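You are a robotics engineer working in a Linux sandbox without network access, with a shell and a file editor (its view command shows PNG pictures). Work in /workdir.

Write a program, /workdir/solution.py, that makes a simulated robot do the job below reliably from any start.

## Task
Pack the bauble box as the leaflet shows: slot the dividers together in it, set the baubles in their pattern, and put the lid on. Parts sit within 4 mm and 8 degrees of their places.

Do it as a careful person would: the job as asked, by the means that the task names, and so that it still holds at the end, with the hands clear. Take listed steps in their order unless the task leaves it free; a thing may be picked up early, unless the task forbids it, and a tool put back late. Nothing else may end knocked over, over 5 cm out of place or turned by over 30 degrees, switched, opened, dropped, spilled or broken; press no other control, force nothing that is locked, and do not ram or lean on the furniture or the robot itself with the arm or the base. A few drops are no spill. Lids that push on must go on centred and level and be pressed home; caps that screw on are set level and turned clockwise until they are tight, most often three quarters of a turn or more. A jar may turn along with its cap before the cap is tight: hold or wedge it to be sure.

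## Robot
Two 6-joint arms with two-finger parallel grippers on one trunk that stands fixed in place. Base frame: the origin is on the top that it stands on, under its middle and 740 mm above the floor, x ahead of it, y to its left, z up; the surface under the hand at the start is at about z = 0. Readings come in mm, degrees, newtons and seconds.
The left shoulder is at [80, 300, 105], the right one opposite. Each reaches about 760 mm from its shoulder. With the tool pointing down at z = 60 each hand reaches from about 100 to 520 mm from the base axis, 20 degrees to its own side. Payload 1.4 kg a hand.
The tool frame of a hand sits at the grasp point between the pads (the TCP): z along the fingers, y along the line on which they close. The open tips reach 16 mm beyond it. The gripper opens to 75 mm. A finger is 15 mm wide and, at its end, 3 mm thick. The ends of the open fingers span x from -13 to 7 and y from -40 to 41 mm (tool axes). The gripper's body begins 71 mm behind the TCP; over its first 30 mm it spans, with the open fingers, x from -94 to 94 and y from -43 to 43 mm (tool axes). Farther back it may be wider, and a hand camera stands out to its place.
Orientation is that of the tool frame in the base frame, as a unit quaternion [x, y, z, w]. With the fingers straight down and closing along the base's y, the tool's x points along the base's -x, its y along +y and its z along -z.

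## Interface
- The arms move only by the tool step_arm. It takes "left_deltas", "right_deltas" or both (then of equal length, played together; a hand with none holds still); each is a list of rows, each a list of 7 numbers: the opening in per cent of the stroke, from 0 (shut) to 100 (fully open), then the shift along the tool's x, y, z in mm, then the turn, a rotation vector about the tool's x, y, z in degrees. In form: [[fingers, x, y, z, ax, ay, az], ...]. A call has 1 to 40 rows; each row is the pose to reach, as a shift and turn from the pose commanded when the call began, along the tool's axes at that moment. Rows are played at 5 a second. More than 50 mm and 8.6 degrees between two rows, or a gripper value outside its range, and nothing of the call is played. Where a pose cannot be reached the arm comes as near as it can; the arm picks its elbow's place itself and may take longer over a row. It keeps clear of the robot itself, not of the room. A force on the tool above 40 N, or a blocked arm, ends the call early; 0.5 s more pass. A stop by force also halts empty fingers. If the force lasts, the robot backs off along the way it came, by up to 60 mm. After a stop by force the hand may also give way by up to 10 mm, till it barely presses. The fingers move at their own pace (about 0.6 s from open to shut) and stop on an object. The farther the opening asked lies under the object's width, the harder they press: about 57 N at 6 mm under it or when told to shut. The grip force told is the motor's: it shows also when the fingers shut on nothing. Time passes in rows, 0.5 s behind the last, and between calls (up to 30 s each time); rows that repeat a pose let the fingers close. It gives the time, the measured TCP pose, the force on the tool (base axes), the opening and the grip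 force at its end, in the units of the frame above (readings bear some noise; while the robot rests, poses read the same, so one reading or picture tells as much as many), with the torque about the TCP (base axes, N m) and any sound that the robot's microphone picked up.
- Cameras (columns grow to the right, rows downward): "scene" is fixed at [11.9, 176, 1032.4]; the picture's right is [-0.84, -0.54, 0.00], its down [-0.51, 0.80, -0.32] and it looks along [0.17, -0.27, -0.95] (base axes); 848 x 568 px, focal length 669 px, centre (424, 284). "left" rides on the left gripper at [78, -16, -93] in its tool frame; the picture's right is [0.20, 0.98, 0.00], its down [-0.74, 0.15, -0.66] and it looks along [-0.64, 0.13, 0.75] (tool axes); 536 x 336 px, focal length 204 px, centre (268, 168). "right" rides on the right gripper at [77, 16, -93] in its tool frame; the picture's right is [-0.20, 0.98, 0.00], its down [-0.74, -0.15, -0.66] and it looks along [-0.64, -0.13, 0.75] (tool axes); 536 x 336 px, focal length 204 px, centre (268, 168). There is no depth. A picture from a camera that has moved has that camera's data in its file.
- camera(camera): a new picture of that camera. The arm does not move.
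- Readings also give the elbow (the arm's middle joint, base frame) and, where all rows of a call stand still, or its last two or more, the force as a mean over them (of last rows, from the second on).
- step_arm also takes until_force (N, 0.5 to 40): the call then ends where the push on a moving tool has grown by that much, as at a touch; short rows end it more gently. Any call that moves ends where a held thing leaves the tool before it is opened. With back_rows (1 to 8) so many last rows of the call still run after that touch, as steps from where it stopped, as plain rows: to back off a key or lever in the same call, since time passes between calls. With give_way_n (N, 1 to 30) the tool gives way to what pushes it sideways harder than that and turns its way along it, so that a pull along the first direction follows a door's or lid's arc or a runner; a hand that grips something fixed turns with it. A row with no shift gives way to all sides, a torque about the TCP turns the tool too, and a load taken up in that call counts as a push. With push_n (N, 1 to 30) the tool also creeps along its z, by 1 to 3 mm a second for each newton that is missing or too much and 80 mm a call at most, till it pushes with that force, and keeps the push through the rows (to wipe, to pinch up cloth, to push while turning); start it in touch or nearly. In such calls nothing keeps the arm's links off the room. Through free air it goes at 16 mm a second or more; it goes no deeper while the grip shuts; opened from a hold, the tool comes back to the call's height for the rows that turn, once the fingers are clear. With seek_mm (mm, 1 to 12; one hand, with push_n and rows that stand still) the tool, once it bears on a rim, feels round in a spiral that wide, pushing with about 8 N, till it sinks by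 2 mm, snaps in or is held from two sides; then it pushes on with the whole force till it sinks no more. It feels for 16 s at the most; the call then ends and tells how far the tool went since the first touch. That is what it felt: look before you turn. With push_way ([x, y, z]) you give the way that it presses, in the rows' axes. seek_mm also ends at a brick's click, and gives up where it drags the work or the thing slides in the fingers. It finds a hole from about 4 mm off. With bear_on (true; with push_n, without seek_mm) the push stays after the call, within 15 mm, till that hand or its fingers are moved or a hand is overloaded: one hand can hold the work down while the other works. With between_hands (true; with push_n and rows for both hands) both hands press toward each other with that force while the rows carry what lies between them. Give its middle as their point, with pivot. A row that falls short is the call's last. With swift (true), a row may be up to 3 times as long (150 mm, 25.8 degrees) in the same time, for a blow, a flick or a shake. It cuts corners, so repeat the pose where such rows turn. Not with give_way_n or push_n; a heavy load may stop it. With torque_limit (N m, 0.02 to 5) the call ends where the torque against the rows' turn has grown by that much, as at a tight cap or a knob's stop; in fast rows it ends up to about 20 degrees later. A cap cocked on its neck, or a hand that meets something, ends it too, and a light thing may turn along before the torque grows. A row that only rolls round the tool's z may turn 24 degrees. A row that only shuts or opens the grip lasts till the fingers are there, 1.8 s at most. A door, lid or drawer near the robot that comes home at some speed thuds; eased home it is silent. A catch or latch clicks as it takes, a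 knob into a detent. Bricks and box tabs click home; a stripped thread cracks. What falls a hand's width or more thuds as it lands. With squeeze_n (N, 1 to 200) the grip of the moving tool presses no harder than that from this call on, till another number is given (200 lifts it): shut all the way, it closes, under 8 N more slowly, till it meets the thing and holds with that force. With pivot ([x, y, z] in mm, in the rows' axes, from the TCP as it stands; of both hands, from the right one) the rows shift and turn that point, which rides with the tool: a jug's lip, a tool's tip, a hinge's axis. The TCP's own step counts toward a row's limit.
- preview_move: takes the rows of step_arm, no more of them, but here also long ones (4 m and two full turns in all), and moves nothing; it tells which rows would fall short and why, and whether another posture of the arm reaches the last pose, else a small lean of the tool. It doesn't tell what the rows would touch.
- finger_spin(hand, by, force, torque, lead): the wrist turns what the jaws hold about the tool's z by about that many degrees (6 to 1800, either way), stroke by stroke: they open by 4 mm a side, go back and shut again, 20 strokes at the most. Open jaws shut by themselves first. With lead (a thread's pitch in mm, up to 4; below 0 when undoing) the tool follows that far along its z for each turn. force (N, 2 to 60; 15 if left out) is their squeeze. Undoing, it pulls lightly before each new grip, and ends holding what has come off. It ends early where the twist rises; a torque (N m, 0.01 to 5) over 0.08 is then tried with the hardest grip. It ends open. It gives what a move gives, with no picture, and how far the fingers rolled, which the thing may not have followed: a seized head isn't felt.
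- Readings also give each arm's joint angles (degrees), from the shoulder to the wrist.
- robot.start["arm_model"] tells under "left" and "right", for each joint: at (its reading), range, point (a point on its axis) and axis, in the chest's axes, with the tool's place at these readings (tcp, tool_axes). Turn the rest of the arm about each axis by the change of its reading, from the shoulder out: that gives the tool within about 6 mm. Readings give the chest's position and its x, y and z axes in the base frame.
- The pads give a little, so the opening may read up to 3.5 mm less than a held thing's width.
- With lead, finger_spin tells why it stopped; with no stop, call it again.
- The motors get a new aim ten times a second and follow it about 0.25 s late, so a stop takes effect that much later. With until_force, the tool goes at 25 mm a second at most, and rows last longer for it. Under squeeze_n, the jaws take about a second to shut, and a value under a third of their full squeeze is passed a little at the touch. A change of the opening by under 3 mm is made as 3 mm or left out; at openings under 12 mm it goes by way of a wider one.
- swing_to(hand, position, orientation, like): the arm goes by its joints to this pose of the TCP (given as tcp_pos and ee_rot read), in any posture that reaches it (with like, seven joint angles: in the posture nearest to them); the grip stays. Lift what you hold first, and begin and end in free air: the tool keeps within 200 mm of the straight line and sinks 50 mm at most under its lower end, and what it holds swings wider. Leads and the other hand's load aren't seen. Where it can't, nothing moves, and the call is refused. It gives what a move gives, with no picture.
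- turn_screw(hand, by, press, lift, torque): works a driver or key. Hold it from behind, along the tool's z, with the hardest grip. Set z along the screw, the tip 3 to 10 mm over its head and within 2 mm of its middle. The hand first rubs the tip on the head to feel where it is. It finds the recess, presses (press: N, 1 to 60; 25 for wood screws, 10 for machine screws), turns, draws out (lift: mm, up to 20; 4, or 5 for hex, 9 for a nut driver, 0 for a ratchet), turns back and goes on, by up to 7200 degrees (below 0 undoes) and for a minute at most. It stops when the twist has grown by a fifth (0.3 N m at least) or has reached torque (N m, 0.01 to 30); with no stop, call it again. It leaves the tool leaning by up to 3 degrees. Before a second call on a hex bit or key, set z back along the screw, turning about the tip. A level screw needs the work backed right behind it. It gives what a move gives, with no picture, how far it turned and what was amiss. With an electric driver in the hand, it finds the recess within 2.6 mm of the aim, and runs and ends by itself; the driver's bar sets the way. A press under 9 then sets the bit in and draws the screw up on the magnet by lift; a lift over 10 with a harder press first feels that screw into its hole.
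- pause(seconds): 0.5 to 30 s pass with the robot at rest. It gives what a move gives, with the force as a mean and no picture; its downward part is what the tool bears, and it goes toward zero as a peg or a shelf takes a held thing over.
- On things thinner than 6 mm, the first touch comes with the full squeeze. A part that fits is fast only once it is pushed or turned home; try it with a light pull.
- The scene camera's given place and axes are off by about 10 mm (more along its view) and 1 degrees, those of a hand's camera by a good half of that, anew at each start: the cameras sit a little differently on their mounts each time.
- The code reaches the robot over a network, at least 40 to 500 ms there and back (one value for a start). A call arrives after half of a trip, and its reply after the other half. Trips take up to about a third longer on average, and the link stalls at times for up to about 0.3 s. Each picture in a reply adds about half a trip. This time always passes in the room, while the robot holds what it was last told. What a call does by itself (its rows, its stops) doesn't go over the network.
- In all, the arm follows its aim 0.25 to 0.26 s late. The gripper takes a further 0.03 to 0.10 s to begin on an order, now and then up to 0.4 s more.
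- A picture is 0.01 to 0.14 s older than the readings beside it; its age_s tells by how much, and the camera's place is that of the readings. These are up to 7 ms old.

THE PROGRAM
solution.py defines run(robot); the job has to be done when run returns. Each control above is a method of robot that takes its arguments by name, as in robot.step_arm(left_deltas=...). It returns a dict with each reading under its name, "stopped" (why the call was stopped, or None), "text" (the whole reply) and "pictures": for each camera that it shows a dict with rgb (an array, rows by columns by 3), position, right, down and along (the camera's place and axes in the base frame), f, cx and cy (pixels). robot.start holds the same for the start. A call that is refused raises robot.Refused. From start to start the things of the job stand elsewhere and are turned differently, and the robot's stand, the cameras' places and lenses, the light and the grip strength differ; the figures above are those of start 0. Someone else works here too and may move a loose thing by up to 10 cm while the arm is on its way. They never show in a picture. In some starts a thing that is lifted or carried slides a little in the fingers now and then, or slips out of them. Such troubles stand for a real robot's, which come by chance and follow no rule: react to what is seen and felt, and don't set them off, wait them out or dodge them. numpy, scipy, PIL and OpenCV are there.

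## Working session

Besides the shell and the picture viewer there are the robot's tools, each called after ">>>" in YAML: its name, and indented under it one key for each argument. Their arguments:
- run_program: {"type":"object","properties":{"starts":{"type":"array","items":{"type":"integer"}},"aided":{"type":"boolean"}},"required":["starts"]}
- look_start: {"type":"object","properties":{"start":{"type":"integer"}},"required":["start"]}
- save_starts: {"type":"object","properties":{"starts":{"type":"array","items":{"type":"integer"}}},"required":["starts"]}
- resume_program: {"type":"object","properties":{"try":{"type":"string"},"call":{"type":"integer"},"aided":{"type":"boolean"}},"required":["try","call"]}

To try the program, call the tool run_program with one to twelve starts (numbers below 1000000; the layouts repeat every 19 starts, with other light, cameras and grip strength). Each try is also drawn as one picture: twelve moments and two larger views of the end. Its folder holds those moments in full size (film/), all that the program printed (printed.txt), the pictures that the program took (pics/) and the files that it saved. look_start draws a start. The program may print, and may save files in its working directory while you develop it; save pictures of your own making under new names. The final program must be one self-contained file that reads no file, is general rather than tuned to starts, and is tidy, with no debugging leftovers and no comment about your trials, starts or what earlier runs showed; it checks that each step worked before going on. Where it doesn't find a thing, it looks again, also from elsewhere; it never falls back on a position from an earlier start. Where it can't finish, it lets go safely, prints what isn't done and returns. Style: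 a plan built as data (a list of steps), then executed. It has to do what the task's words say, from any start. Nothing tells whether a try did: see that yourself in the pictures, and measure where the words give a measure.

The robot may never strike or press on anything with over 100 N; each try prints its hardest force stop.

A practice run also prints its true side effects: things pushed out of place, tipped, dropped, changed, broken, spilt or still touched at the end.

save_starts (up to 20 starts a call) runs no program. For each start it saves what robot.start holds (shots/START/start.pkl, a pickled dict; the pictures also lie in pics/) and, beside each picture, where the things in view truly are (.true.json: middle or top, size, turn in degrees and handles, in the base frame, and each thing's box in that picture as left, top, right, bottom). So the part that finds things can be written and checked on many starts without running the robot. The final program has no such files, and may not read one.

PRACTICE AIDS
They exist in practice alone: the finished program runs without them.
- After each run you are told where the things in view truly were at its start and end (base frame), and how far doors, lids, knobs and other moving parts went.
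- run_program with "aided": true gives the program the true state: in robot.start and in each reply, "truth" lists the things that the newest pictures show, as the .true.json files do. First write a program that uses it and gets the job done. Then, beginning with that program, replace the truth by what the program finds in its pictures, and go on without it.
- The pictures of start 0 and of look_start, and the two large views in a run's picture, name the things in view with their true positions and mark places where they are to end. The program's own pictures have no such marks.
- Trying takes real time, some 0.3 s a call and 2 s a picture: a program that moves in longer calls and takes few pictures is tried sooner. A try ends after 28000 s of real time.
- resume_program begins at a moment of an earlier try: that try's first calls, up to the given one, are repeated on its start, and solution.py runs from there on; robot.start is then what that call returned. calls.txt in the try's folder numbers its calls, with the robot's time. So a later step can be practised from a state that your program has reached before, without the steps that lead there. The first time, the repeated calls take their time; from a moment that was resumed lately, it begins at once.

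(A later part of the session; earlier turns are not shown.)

>>> run_program:
  starts: [0,5]
  aided: true

```text
start 0: the program ran to its end; ended at 367 s after 183 calls; force stops 0; side effects: none; picture: runs/013_start0/film.png
truly, at the start (base frame, mm): bauble box middle [242.0, -104.0, 27.0], turned 54.0 degrees; red divider middle [421.0, 176.0, 26.0], turned -87.0 degrees; red divider middle [469.0, 178.0, 26.0], turned -87.0 degrees; green divider middle [419.0, -330.0, 26.0], turned -91.0 degrees; green divider middle [467.0, -331.0, 26.0], turned -91.0 degrees; silver bauble middle [171.0, -332.0, 21.0], turned 88.0 degrees; gold bauble middle [131.0, -252.0, 21.0], turned -92.0 degrees; gold bauble middle [182.0, -399.0, 21.0], turned -113.0 degrees; gold bauble middle [360.0, -393.0, 33.0], turned -91.0 degrees; gold bauble middle [301.0, -264.0, 33.0], turned -91.0 degrees; red bauble middle [299.0, -328.0, 33.0], turned -91.0 degrees; red bauble middle [363.0, -265.0, 33.0], turned -91.0 degrees; red bauble middle [298.0, -392.0, 33.0], turned -91.0 degrees; red bauble middle [361.0, -329.0, 33.0], turned -91.0 degrees; window lid middle [267.0, 188.0, 37.0], turned -67.0 degrees; parts board middle [347.0, -329.0, 8.0], turned -91.0 degrees
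truly, at the end (base frame, mm): bauble box middle [237.0, -101.0, 27.0], turned 53.0 degrees; red divider middle [255.0, -115.0, 24.0], turned -127.0 degrees; red divider middle [218.0, -87.0, 24.0], turned -127.0 degrees; green divider middle [222.0, -120.0, 24.0], turned -36.0 degrees; green divider middle [250.0, -83.0, 24.0], turned -37.0 degrees; silver bauble middle [171.0, -332.0, 21.0], turned 88.0 degrees; gold bauble middle [131.0, -252.0, 21.0], turned -92.0 degrees; gold bauble middle [182.0, -399.0, 21.0], turned -113.0 degrees; gold bauble middle [360.0, -393.0, 33.0], turned -91.0 degrees; gold bauble middle [300.0, -264.0, 33.0], turned -91.0 degrees; red bauble middle [299.0, -328.0, 33.0], turned -91.0 degrees; red bauble middle [362.0, -265.0, 33.0], turned -91.0 degrees; red bauble middle [298.0, -392.0, 33.0], turned -91.0 degrees; red bauble middle [361.0, -329.0, 33.0], turned -91.0 degrees; window lid middle [268.0, 188.0, 37.0], turned -67.0 degrees; parts board middle [347.0, -329.0, 8.0], turned -91.0 degrees
silver bauble in the middle: no hand can take the silver bauble to its place
silver bauble in the middle: no hand can take the silver bauble to its place
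silver bauble in the middle: no hand can take the silver bauble to its place
silver bauble in the middle: no hand can take the silver bauble to its place
silver bauble in the middle: no hand can take the silver bauble to its place
silver bauble in the middle: no hand can take the silver bauble to its place
silver bauble in the middle: no hand can take the silver bauble to its place
silver bauble in the middle: no hand can take the silver bauble to its place
not done: ['silver bauble in the middle', 'gold bauble at the first side', 'gold bauble at the second side', 'gold bauble at the third side', 'gold bauble at the fourth side', 'red bauble in the first corner', 'red bauble in the second corner', 'red bauble in the third corner', 'red bauble in the fourth corner', 'pink lid on the box']
end t 366.7 pics 54

start 5: the program ran to its end; ended at 244 s after 134 calls; force stops 0; side effects: none; picture: runs/013_start5/film.png
truly, at the start (base frame, mm): bauble box middle [352.0, 47.0, 27.0], turned 83.0 degrees; red divider middle [416.0, 294.0, 26.0], turned -91.0 degrees; red divider middle [464.0, 293.0, 26.0], turned -91.0 degrees; green divider middle [412.0, -220.0, 26.0], turned -90.0 degrees; green divider middle [460.0, -220.0, 26.0], turned -90.0 degrees; silver bauble middle [135.0, -336.0, 17.0], turned -61.0 degrees; gold bauble middle [164.0, -188.0, 21.0], turned 59.0 degrees; gold bauble middle [230.0, -220.0, 33.0], turned -90.0 degrees; gold bauble middle [354.0, -284.0, 33.0], turned -90.0 degrees; gold bauble middle [292.0, -156.0, 33.0], turned -90.0 degrees; red bauble middle [292.0, -220.0, 33.0], turned -90.0 degrees; red bauble middle [354.0, -156.0, 33.0], turned -90.0 degrees; red bauble middle [292.0, -284.0, 33.0],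 turned -90.0 degrees; red bauble middle [354.0, -220.0, 33.0], turned -90.0 degrees; window lid middle [267.0, 263.0, 37.0], turned 86.0 degrees; parts board middle [344.0, 296.0, 8.0], turned -91.0 degrees
truly, at the end (base frame, mm): bauble box middle [353.0, 50.0, 27.0], turned 83.0 degrees; red divider middle [376.0, 47.0, 24.0], turned -97.0 degrees; red divider middle [330.0, 53.0, 24.0], turned -97.0 degrees; green divider middle [350.0, 27.0, 24.0], turned 173.0 degrees; green divider middle [356.0, 73.0, 24.0], turned 173.0 degrees; silver bauble middle [135.0, -336.0, 17.0], turned -61.0 degrees; gold bauble middle [164.0, -188.0, 21.0], turned 59.0 degrees; gold bauble middle [230.0, -220.0, 33.0], turned -90.0 degrees; gold bauble middle [354.0, -284.0, 33.0], turned -90.0 degrees; gold bauble middle [292.0, -156.0, 33.0], turned -90.0 degrees; red bauble middle [292.0, -220.0, 33.0], turned -90.0 degrees; red bauble middle [354.0, -156.0, 33.0], turned -90.0 degrees; red bauble middle [292.0, -284.0, 33.0], turned -90.0 degrees; red bauble middle [354.0, -220.0, 33.0], turned -90.0 degrees; window lid middle [267.0, 263.0, 37.0], turned 86.0 degrees; parts board middle [344.0, 296.0, 8.0], turned -91.0 degrees
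silver bauble in the middle: no clear way for the arm
silver bauble in the middle: no clear way for the arm
silver bauble in the middle: no clear way for the arm
silver bauble in the middle: no clear way for the arm
silver bauble in the middle: no clear way for the arm
silver bauble in the middle: no clear way for the arm
silver bauble in the middle: no clear way for the arm
silver bauble in the middle: no clear way for the arm
not done: ['silver bauble in the middle', 'gold bauble at the first side', 'gold bauble at the second side', 'gold bauble at the third side', 'gold bauble at the fourth side', 'red bauble in the first corner', 'red bauble in the second corner', 'red bauble in the third corner', 'red bauble in the fourth corner', 'pink lid on the box']
end t 243.8 pics 33
```

```bash
cd /workdir && ls runs | tail -8 && (mv runs/013_start5 runs/913_start5 2>/dev/null; true) && wc -l src/*.py
```

```text
011_start8
012_start8
013_start0
013_start5
909_start5
910_start13
911_start0
912_start0
   208 src/arm.py
   206 src/bauble.py
    83 src/box.py
   115 src/calib.py
    97 src/dev.py
    65 src/divider.py
    41 src/exp.py
   128 src/fit.py
   178 src/hands.py
   139 src/job.py
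   164 src/kin.py
    35 src/lid.py
    38 src/plan.py
    47 src/solids.py
   268 src/things.py
    26 src/tips.py
   125 src/view.py
   302 src/world.py
  2265 total
```

```bash
cd /workdir && cat src/kin.py src/view.py src/fit.py src/box.py
```

```text
import collections
import itertools

import cv2
import numpy as np
from scipy.spatial.transform import Rotation


# Geometry. Lengths are in mm and angles in degrees; poses are 4 x 4 matrices, or stacks of them.

UP = np.array([0.0, 0.0, 1.0])
DOWN = np.diag([-1.0, 1.0, -1.0])


def rot(vec):
    return cv2.Rodrigues(np.radians(np.asarray(vec, float)))[0]


def rotvec(matrix):
    sine = np.array([matrix[2, 1] - matrix[1, 2], matrix[0, 2] - matrix[2, 0], matrix[1, 0] - matrix[0, 1]]) / 2
    size, cosine = np.linalg.norm(sine), (np.trace(matrix) - 1) / 2
    if cosine < -0.9:
        return np.degrees(Rotation.from_matrix(matrix).as_rotvec())
    return sine * np.degrees(np.arctan2(size, cosine)) / max(size, 1e-12)


def about(axis, angle):
    angle = np.radians(angle)
    a, b = (axis + 1) % 3, (axis + 2) % 3
    out = np.zeros(np.shape(angle) + (3, 3))
    out[..., axis, axis] = 1.0
    out[..., a, a] = out[..., b, b] = np.cos(angle)
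    out[..., b, a] = np.sin(angle)
    out[..., a, b] = -out[..., b, a]
    return out


def rx(angle):
    return about(0, angle)


def ry(angle):
    return about(1, angle)


def rz(angle):
    return about(2, angle)


def frame(turn=None, place=(0, 0, 0)):
    turn = np.eye(3) if turn is None else turn
    out = np.zeros(np.broadcast_shapes(np.shape(turn)[:-2], np.shape(place)[:-1]) + (4, 4))
    out[..., :3, :3], out[..., :3, 3], out[..., 3, 3] = turn, place, 1.0
    return out


def inverse(pose):
    turn = np.swapaxes(pose[..., :3, :3], -1, -2)
    return frame(turn, -(turn @ pose[..., :3, 3:])[..., 0])


def apply(pose, points):
    points = np.asarray(points, float)
    shift = pose[..., :3, 3] if points.ndim == 1 else pose[..., None, :3, 3]
    return points @ np.swapaxes(pose[..., :3, :3], -1, -2) + shift


def moved(pose, shift):
    return frame(pose[..., :3, :3], pose[..., :3, 3] + shift)


def twist(step):
    return frame(rot(step[:3]), step[3:])


def offset_from(prior, pose):
    change = inverse(prior) @ pose
    return np.r_[rotvec(change[:3, :3]), change[:3, 3]]


def unit(vec):
    return np.asarray(vec, float) / np.maximum(np.linalg.norm(vec, axis=-1, keepdims=True), 1e-12)


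def wrap(angle, period=360.0):
    return (angle + period / 2) % period - period / 2


def bearing_of(vec):
    return np.degrees(np.arctan2(vec[1], vec[0]))


def yaw_of(pose):
    return bearing_of(pose[:3, 0])


def angle_between(a, b):
    return np.degrees(np.arccos(np.clip(np.sum(unit(a) * unit(b), axis=-1), -1.0, 1.0)))


def turn_onto(way):
    """The least turn that takes the z axis onto a direction."""
    return rot(unit(np.cross(UP, way)) * angle_between(UP, way))


def flat_pose(x, y, z, yaw):
    return frame(rz(yaw), [x, y, z])


def grid(*choices):
    """Every combination of the choices, as one array for each."""
    return np.array(list(itertools.product(*choices)), float).T


def hand_turn(heading, pitch=0.0, lean=0.0):
    """Tool axes: the camera looks along the heading; pitch swings the fingertips that way."""
    return rz(heading) @ rx(lean) @ ry(-pitch) @ DOWN


class Chain:
    """Closed-form kinematics of one arm."""

    UPPER, FORE, WRIST = 264.0, np.array([245.0, 0.0, 60.0]), 74.0
    WRIST_IN_TOOL = np.array([-44.0, 0.0, -166.3])
    LOW = np.array([-148.0, -88.0, 28.0, -88.0, 2.0, -118.0])
    HIGH = np.array([173.0, 118.0, 175.0, 88.0, 178.0, 118.0])

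    def __init__(self, side, stand=np.eye(4)):
        self.sign, self.stand = -1.0 if side == "left" else 1.0, stand
        self.base = np.array([60.0, -300.0 * self.sign, 105.0])

    def solve(self, pose):
        """Joint angles for a tool pose; beyond reach the elbow comes out of its range."""
        pose = inverse(self.stand) @ pose
        x, y, z = np.moveaxis(apply(pose, self.WRIST_IN_TOOL) - self.base, -1, 0)
        bearing = np.degrees(np.arctan2(y, x))
        m = rz(-bearing) @ pose[..., :3, :3] @ DOWN
        pitch = np.arctan2(m[..., 0, 2], m[..., 2, 2])
        lean = -np.degrees(np.arcsin(np.clip(m[..., 1, 2], -1, 1)))
        roll = np.degrees(np.arctan2(m[..., 1, 0], m[..., 1, 1]))
        out, up = np.hypot(x, y) - 20.0 + self.WRIST * np.sin(pitch), z + self.WRIST * np.cos(pitch)
        span, fore = np.maximum(np.hypot(out, up), 1.0), np.linalg.norm(self.FORE)
        at_shoulder = np.arccos(np.clip((self.UPPER ** 2 + span ** 2 - fore ** 2) / (2 * self.UPPER * span), -1, 1))
        at_elbow = np.arccos(np.clip((self.UPPER ** 2 + fore ** 2 - span ** 2) / (2 * self.UPPER * fore), -1, 1))
        q2 = np.degrees(np.arctan2(out, up) - at_shoulder)
        q3 = 180.0 - np.degrees(at_elbow - np.arctan2(self.FORE[2], self.FORE[0]))
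        return np.stack([self.sign * bearing, q2, q3, np.degrees(pitch) + 180.0 - q2 - q3,
                         90.0 - self.sign * lean, -self.sign * roll], axis=-1)

    def links(self, q):
        """Places of shoulder, elbow and wrist hinge, and the tool pose."""
        q1, q2, q3, q4, q5, q6 = np.moveaxis(np.asarray(q, float), -1, 0)
        turn = rz(self.sign * q1)
        shoulder = self.base + 20.0 * turn[..., 0]
        elbow = shoulder + self.UPPER * (turn @ ry(q2))[..., 2]
        hinge = elbow + turn @ ry(q2 + q3 - 90) @ self.FORE
        turn = turn @ ry(q2 + q3 + q4 - 180)
        axes = turn @ rx(-self.sign * (q5 - 90)) @ rz(-self.sign * q6) @ DOWN
        tool = frame(axes, hinge - self.WRIST * turn[..., 2] - axes @ self.WRIST_IN_TOOL)
        turn, shift = self.stand[:3, :3].T, self.stand[:3, 3]
        return shoulder @ turn + shift, elbow @ turn + shift, hinge @ turn + shift, self.stand @ tool

    def tool(self, q):
        return self.links(q)[3]


CELL = 3.0
MAP = np.stack(np.meshgrid(np.arange(-30.0, 650.0, CELL), np.arange(-650.0, 750.0, CELL), indexing="ij"), axis=2)


def ramp(value, low, high):
    return np.clip((value - low) / (high - low), 0.0, 1.0)


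def picture_pose(picture):
    axes = np.column_stack([picture["right"], picture["down"], picture["along"]])
    return frame(Rotation.from_matrix(axes).as_matrix(), picture["position"])


class View:
    """One picture, balanced on the table's colour, with its camera."""

    TABLE = np.array([0.87, 1.0, 0.93])

    def __init__(self, picture, balance=None):
        raw = np.asarray(picture["rgb"], np.float32)
        self.pose = picture_pose(picture)
        self.f = float(picture["f"])
        self.centre = np.array([picture["cx"] - 0.5, picture["cy"] - 0.5])
        self.height, self.width = raw.shape[:2]
        self.balance = self.find_balance(raw) if balance is None else balance
        self.rgb = raw * self.balance.astype(np.float32)
        self.soft = cv2.GaussianBlur(self.rgb, (0, 0), 0.7)
        r, g, b = np.moveaxis(self.soft + 6.0, 2, 0)
        self.warm, self.blue, self.top = np.log(r / g), np.log(b / g), self.soft.max(axis=2)
        self.table = (np.hypot(self.warm + 0.135, self.blue + 0.07) < 0.075) & (self.top > 45)
        self.level = float(np.percentile(g[self.table], 70)) if self.table.sum() > 500 else 180.0
        self.grey, self.rosy = self.rgb @ np.float32([0.4, 0.5, 0.1]), self.rgb @ np.float32([0.5, -1.0, 0.5])
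        self.maps = {}

    def shade(self, name):
        """How much each pixel looks like the named colour, from 0 to 1."""
        if name not in self.maps:
            warm, blue, light = self.warm, self.blue, self.top / self.level
            self.maps[name] = {
                "red": lambda: ramp(warm, 0.55, 0.95) * ramp(blue, -0.9, -0.6),
                "green": lambda: ramp(-warm, 0.25, 0.45) * ramp(-blue, 0.15, 0.35),
                "gold": lambda: ramp(-blue, 0.6, 0.9) * ramp(-warm, -0.9, -0.65) * ramp(warm, -0.25, -0.1),
                "silver": lambda: ramp(light, 0.36, 0.48) * ramp(blue, -0.085, -0.045) * ramp(warm, -0.115, -0.075)
                * ramp(-warm, -0.14, -0.08) * ramp(-blue, -0.16, -0.1),
                "wood": lambda: ramp(warm, 0.0, 0.05) * ramp(-warm, -0.35, -0.25) * ramp(-blue, 0.14, 0.2)
                * ramp(blue, -0.65, -0.5),
                "pink": lambda: ramp(warm, 0.2, 0.32) * ramp(-warm, -1.0, -0.8) * ramp(blue, 0.02, 0.1),
                "pale": lambda: ramp(light, 0.55, 0.8) * ramp(blue, -0.26, -0.18) * ramp(warm, -0.11, -0.04)
                * ramp(-warm, -0.3, -0.2),
                "plain": lambda: ramp(light, 0.25, 0.4) * ramp(blue, -0.24, -0.17) * ramp(warm, -0.09, -0.03)
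                * ramp(-warm, -0.3, -0.2),
                "black": lambda: ramp(-light, -0.5, -0.38) * ramp(-np.hypot(warm, blue), -0.55, -0.4),
            }[name]().astype(np.float32)
        return self.maps[name]

    @classmethod
    def find_balance(cls, raw):
        small = cv2.resize(raw, None, fx=0.25, fy=0.25, interpolation=cv2.INTER_AREA).reshape(-1, 3)
        small = small[(small[:, 1] > 80) & (small.max(axis=1) < 245)] + 1.0
        tint = np.log(small[:, [0, 2]] / small[:, [1]])
        tint = tint[(tint[:, 0] < -0.03) & (tint[:, 0] + tint[:, 1] < -0.17) & (tint[:, 1] > -0.4)]
        if len(tint) < 100:
            return np.ones(3)
        mode = np.median(tint, axis=0)
        for reach in (0.1, 0.06, 0.04):
            near = np.linalg.norm(tint - mode, axis=1) < reach
            mode = tint[near].mean(axis=0) if near.any() else mode
        return cls.TABLE / np.exp([mode[0], 0.0, mode[1]])

    def pixels(self, points):
        """Pixels of points given in the camera's frame."""
        points = np.asarray(points, float)
        return self.centre + self.f * points[..., :2] / np.maximum(points[..., 2:], 0.01)

    def rays(self, pixels):
        flat = (np.asarray(pixels, float) - self.centre) / self.f
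        rays = np.concatenate([flat, np.ones_like(flat[..., :1])], axis=-1)
        return rays / np.linalg.norm(rays, axis=-1, keepdims=True)

    def inside(self, pixels, border=2.0):
        return ((pixels[..., 0] > border) & (pixels[..., 0] < self.width - 1 - border)
                & (pixels[..., 1] > border) & (pixels[..., 1] < self.height - 1 - border))

    def project(self, points):
        """Pixels of points given in the base frame."""
        return self.pixels(apply(inverse(self.pose), points))

    def covered(self):
        """Where the hand hides the view."""
        if "covered" not in self.maps:
            count, labels = cv2.connectedComponents((self.shade("black") > 0.5).astype(np.uint8))
            rooted = np.isin(labels, labels[-3:, 150:-150]) & (labels > 0) & (np.arange(self.height) > 105)[:, None]
            self.maps["covered"] = cv2.dilate(rooted.astype(np.float32), np.ones((5, 5), np.uint8))
        return self.maps["covered"]

    def hide(self, points):
        """Counts what lies behind a convex thing, given by its corners, as hidden too."""
        outline = cv2.convexHull(np.int32(np.clip(self.project(points), -2000, 2000)))
        cv2.polylines(cv2.fillConvexPoly(self.covered(), outline, 1.0), [outline], True, 1.0, 5)

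    def clear(self, pixels):
        return self.inside(pixels) & (sample(self.covered(), pixels) < 0.5)

    def from_above(self, image, z):
        """An image laid out on the level plane at height z, on the cells of MAP, and where it is in sight."""
        seen = apply(inverse(self.pose), np.concatenate([MAP, np.full(MAP.shape[:2] + (1,), z)], axis=2))
        pixels = self.pixels(seen)
        steep = self.pose[2, 3] - z > 0.42 * np.linalg.norm(seen, axis=2)
        sight = (seen[..., 2] > 20) & steep & self.clear(pixels)
        return sample(image, pixels) * sight, sight.astype(np.float32)

    def on_plane(self, pixels, z):
        rays = self.rays(pixels) @ self.pose[:3, :3].T
        return self.pose[:3, 3] + rays * (z - self.pose[2, 3]) / np.minimum(rays[..., 2:], -0.02)


def sample(image, pixels):
    """Bilinear samples of an image at an array of pixels."""
    flat = np.asarray(pixels, np.float32).reshape(-1, 2)
    padded = np.zeros((-(-max(len(flat), 1) // 512) * 512, 2), np.float32)
    padded[:len(flat)] = flat
    out = cv2.remap(image, padded.reshape(-1, 512, 2), None, cv2.INTER_LINEAR, borderMode=cv2.BORDER_REPLICATE)
    return out.reshape((-1,) + image.shape[2:])[:len(flat)].reshape(np.shape(pixels)[:-1] + image.shape[2:])


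class Edge:
    """A straight edge of a model; its colour lies on the side opposite to 'out'."""

    def __init__(self, a, b, out, colour, brighter, weight=1.0, spacing=3.0):
        self.a, self.b, self.out = np.array(a, float), np.array(b, float), np.array(out, float)
        self.colour, self.brighter, self.weight, self.spacing = colour, brighter, weight, spacing


def shadowed(points, eye, blocks):
    """Which points are hidden from the eye by blocks given as (low corner, high corner)."""
    if not len(blocks):
        return np.zeros(len(points), bool)
    blocks = np.asarray(blocks, float)
    way = (points - eye)[:, None, :]
    way = np.where(np.abs(way) < 1e-6, 1e-6, way)
    first, second = (blocks[:, 0] + 0.15 - eye) / way, (blocks[:, 1] - 0.15 - eye) / way
    enter, leave = np.minimum(first, second).max(axis=2), np.maximum(first, second).min(axis=2)
    return ((enter < leave) & (enter < 1.0) & (leave > 0.0)).any(axis=1)


def edge_samples(view, pose, edge, blocks=(), covered=None):
    """Model points along an edge that are in sight, with their pixels and outward normals."""
    ends = apply(pose, [edge.a, edge.b])
    if ends[:, 2].max() < 25.0:
        return None
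    length = np.linalg.norm(np.diff(view.pixels(np.c_[ends[:, :2], np.maximum(ends[:, 2], 25.0)]), axis=0))
    count = int(np.clip(length / edge.spacing, 2, 60))
    points = edge.a + np.outer((np.arange(count) + 0.5) / count, edge.b - edge.a)
    seen = apply(pose, points)
    pixels = view.pixels(seen)
    keep = (seen[:, 2] > 25.0) & view.inside(pixels) & ~shadowed(points, inverse(pose)[:3, 3], blocks)
    if covered is not None:
        keep &= sample(covered, pixels) < 0.3
    if keep.sum() < 2 or length < 3.0:
        return None
    points, pixels = points[keep], pixels[keep]
    along = unit(pixels[-1] - pixels[0])
    normal = np.array([-along[1], along[0]])
    outward = view.pixels(apply(pose, points[len(points) // 2] + 0.1 * edge.out)) - pixels[len(points) // 2]
    return points, pixels, normal * (1.0 if normal @ outward > 0 else -1.0)


def edge_response(view, edge, pixels, normal, reach):
    """Strength of the wanted edge at each offset along the normal."""
    offsets = np.arange(-reach - 1.5, reach + 1.51, 0.5)
    spots = pixels[:, None, :] + offsets[None, :, None] * normal
    along = np.array([normal[1], -normal[0]])
    image = view.rosy if edge.colour == "pink" else view.grey
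    grey = sum(sample(image, spots + k * along) for k in (-1.0, 0.0, 1.0)) / 3.0
    step = (grey[:, 1:-5] + grey[:, 2:-4] - grey[:, 4:-2] - grey[:, 5:-1]) / (2.0 * view.level)
    step = step * edge.brighter if edge.brighter else np.abs(step)
    shade = sample(view.shade(edge.colour), spots)
    gate = np.maximum(shade[:, :-6], shade[:, 1:-5])
    gate = cv2.dilate(gate, np.ones((1, 3), np.uint8))
    gate = gate * view.inside(spots[:, 3:-3], 1.0)
    return offsets[3:-3], step, gate


def match_edges(view, pose, edges, reach, blocks=(), covered=None, whole=False):
    """Finds the edges in the picture: rows of model point, normal, target offset, weight and edge number."""
    rows, looked = [], np.zeros(len(edges))
    for number, edge in enumerate(edges):
        found = edge_samples(view, pose, edge, blocks, covered)
        if found is None:
            continue
        points, pixels, normal = found
        looked[number] = len(points)
        offsets, step, gate = edge_response(view, edge, pixels, normal, reach)
        score = np.maximum(step, 0.0) * gate
        index = np.arange(len(points))
        if whole and len(points) >= 6:
            ends = np.arange(0, len(offsets), 2)
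            share = np.linalg.norm(pixels - pixels[0], axis=1) / np.linalg.norm(pixels[-1] - pixels[0])
            path = np.rint(ends[:, None, None] * (1 - share) + ends[None, :, None] * share).astype(int)
            total = np.minimum(cv2.dilate(score, np.ones((1, 3), np.uint8)), 0.2)[index, path].sum(axis=2)
            total *= 1.0 - 0.15 * (offsets[ends, None] ** 2 + offsets[None, ends] ** 2) / reach ** 2
            line = path[np.unravel_index(np.argmax(total), total.shape)]
            score = score * (np.abs(np.arange(len(offsets)) - line[:, None]) <= 3)
        best = np.argmax(np.sqrt(score) * (1.0 - 0.5 * (offsets / reach) ** 2), axis=1)
        best = np.clip(best, 1, len(offsets) - 2)
        for _ in range(2):
            best = np.clip(best + np.argmax(step[index[:, None], best[:, None] + [-1, 0, 1]], axis=1) - 1,
                           1, len(offsets) - 2)
        before, peak, after = (step[index, best + k] for k in (-1, 0, 1))
        good = (score[index, best] > 0.03) & (peak >= before) & (peak >= after)
        shift = offsets[best] + 0.25 * (after - before) / np.maximum(2 * peak - before - after, 1e-6)
        weight = edge.weight * np.minimum(score[index, best] / 0.1, 1.0)
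        rows.append(np.c_[points, np.tile(normal, (len(points), 1)), pixels @ normal + shift, weight,
                          np.full(len(points), number)][good])
    return (np.vstack(rows) if rows else np.zeros((0, 8))), looked


def misses(view, pose, rows):
    return np.sum(view.pixels(apply(pose, rows[:, :3])) * rows[:, 3:5], axis=1) - rows[:, 5]


def solve_pose(view, pose, rows, prior, spread, scale):
    """Robust least squares for the model's pose in the camera; also gives its covariance."""
    stiff = np.diag(1.0 / np.asarray(spread, float) ** 2)
    total = stiff
    for tolerance in (4 * scale, 2 * scale, scale, scale, scale):
        miss = misses(view, pose, rows)
        seen = apply(pose, rows[:, :3])
        slope = np.c_[rows[:, 3:5], -np.sum(rows[:, 3:5] * seen[:, :2], axis=1) / seen[:, 2]]
        slope = (slope * view.f / seen[:, 2:]) @ pose[:3, :3]
        jacobian = np.c_[np.radians(np.cross(rows[:, :3], slope)), slope]
        weight = 2.0 * rows[:, 6] / (1.0 + (miss / tolerance) ** 2) ** 2
        total = jacobian.T @ (jacobian * weight[:, None]) + stiff
        pose = pose @ twist(-np.linalg.solve(total, jacobian.T @ (weight * miss) + stiff @ offset_from(prior, pose)))
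    return pose, np.linalg.inv(total)


class Fit:
    """A model's pose in a camera, and how well the picture bears it out."""

    def __init__(self, view, pose, edges, spread, reaches, covered=None, blocks=(), prior=None):
        prior = pose if prior is None else prior
        for reach in reaches:
            wanted = edges(pose) if callable(edges) else edges
            rows, looked = match_edges(view, pose, wanted, reach, blocks, covered, whole=reach > 3)
            pose, self.covariance = solve_pose(view, pose, rows, prior, spread, 0.5 + 0.12 * reach)
        self.view, self.pose, self.rows, self.looked = view, pose, rows, looked
        self.good = np.abs(misses(view, pose, rows)) < 0.9
        self.hits = np.bincount(rows[self.good, 7].astype(int), minlength=len(looked))
        self.support = self.hits.sum() / max(looked.sum(), 1.0)
        self.place = view.pose @ pose


BOX_HALF, BOX_INNER, BOX_HEIGHT, BOX_FLOOR = 72.0, 69.0, 54.0, 4.0
LANE = 23.5


def rim_edges():
    edges = []
    for turn in (0, 90, 180, 270):
        for half, out in ((BOX_HALF, 1), (BOX_INNER, -1)):
            a, b, way = np.array([[half, -66, BOX_HEIGHT], [half, 66, BOX_HEIGHT], [out, 0, 0]]) @ rz(turn).T
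            edges.append(Edge(a, b, way, "pale", 1))
    return edges


def wall_blocks():
    blocks = []
    for side in (-1, 1):
        low, high = sorted((side * BOX_INNER, side * BOX_HALF))
        blocks += [[[low, -BOX_HALF, 0], [high, BOX_HALF, BOX_HEIGHT]],
                   [[-BOX_HALF, low, 0], [BOX_HALF, high, BOX_HEIGHT]]]
    return blocks


def find_squares(view, image, z, half, band, count=3):
    """Likely poses of a level square whose border is bright in the image, best first."""
    laid, sight = view.from_above(image, z)
    laid, sight = (cv2.resize(part, None, fx=0.5, fy=0.5, interpolation=cv2.INTER_AREA) for part in (laid, sight))
    reach = int((half + band) * 0.72 / CELL) + 1
    spots = 2 * CELL * np.stack(np.meshgrid(*[np.arange(-reach, reach + 1)] * 2, indexing="ij"), axis=2)
    yaws, scores = np.arange(0.0, 90.0, 7.5), []
    for yaw in yaws:
        beyond = np.abs(spots @ rz(yaw)[:2, :2]).max(axis=2) - half
        means = []
        for ring in (np.abs(beyond + band / 2 + 1) < band / 2, np.abs(beyond - band / 2 - 3) < band / 2):
            ring = ring.astype(np.float32) / ring.sum()
            means.append([cv2.filter2D(part, -1, ring, borderType=cv2.BORDER_CONSTANT) for part in (laid, sight)])
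        (inner, inner_sight), (outer, outer_sight) = means
        scores.append((inner / (inner_sight + 0.02) - outer / (outer_sight + 0.02))
                      * np.sqrt(np.maximum(np.minimum(inner_sight, outer_sight), 0.0)))
    scores, found = np.array(scores), []
    for _ in range(count):
        turn, row, column = np.unravel_index(np.argmax(scores), scores.shape)
        if scores[turn, row, column] < 0.15:
            break
        found.append(flat_pose(*(MAP[0, 0] + CELL * (2 * np.array([row, column]) + 0.5)), z, yaws[turn]))
        scores[:, max(row - 5, 0):row + 6, max(column - 5, 0):column + 6] = 0.0
    return found


def fit_box(view, guess, rough, reaches=(14, 6, 3, 2)):
    """The box near a guess, or None. A rough view's own pose is not yet calibrated."""
    spread = [6, 6, 10, 30, 30, 20] if rough else [0.4, 0.4, 10, 30, 30, 1.2]
    fit = Fit(view, inverse(view.pose) @ guess, rim_edges(), spread, reaches, view.covered())
    sides = fit.hits.reshape(4, 2).sum(axis=1) >= 10
    if fit.support < (0.65 if rough else 0.45) or fit.hits.sum() < 70 or sides.sum() < (3 if rough else 2):
        return None
    if not (sides[0] or sides[2]) or not (sides[1] or sides[3]):
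        return None
    level = angle_between(fit.place[:3, 2], UP) < (12 if rough else 2.5)
    return fit if level and abs(fit.place[2, 3]) < (45 if rough else 6) else None


def find_box(view, rough=False):
    """Searches the whole picture for the box."""
    inside = np.minimum(view.shade("plain") + 0.6 * (view.shade("red") + view.shade("green") + view.shade("gold")), 1)
    fits = []
    for rise in (0, -22, 22) if rough else (0,):
        for square in find_squares(view, inside, BOX_HEIGHT + rise, BOX_HALF, 14.0):
            fits.append(fit_box(view, moved(square, -BOX_HEIGHT * UP), rough, (18, 8, 3, 2)))
            if fits[-1] is not None and fits[-1].support > 0.7:
                return fits[-1]
    return max((fit for fit in fits if fit is not None), key=lambda fit: fit.hits.sum(), default=None)


def lane_redness(view, place):
    """How red the guides look, if they run across the x of this pose of the box; and how many were in sight."""
    x, lane, side, z = grid((-66.5, 66.5), (-LANE, LANE), (-3.5, 3.5), np.arange(10.0, 40.0, 4.0))
    points = np.c_[x, lane + side, z]
    pixels = view.project(apply(place, points))
    eye = apply(inverse(place), view.pose[:3, 3])
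    sight = view.clear(pixels) & ~shadowed(points, eye, wall_blocks())
    return sample(view.shade("red"), pixels)[sight].sum(), sight.sum()
```

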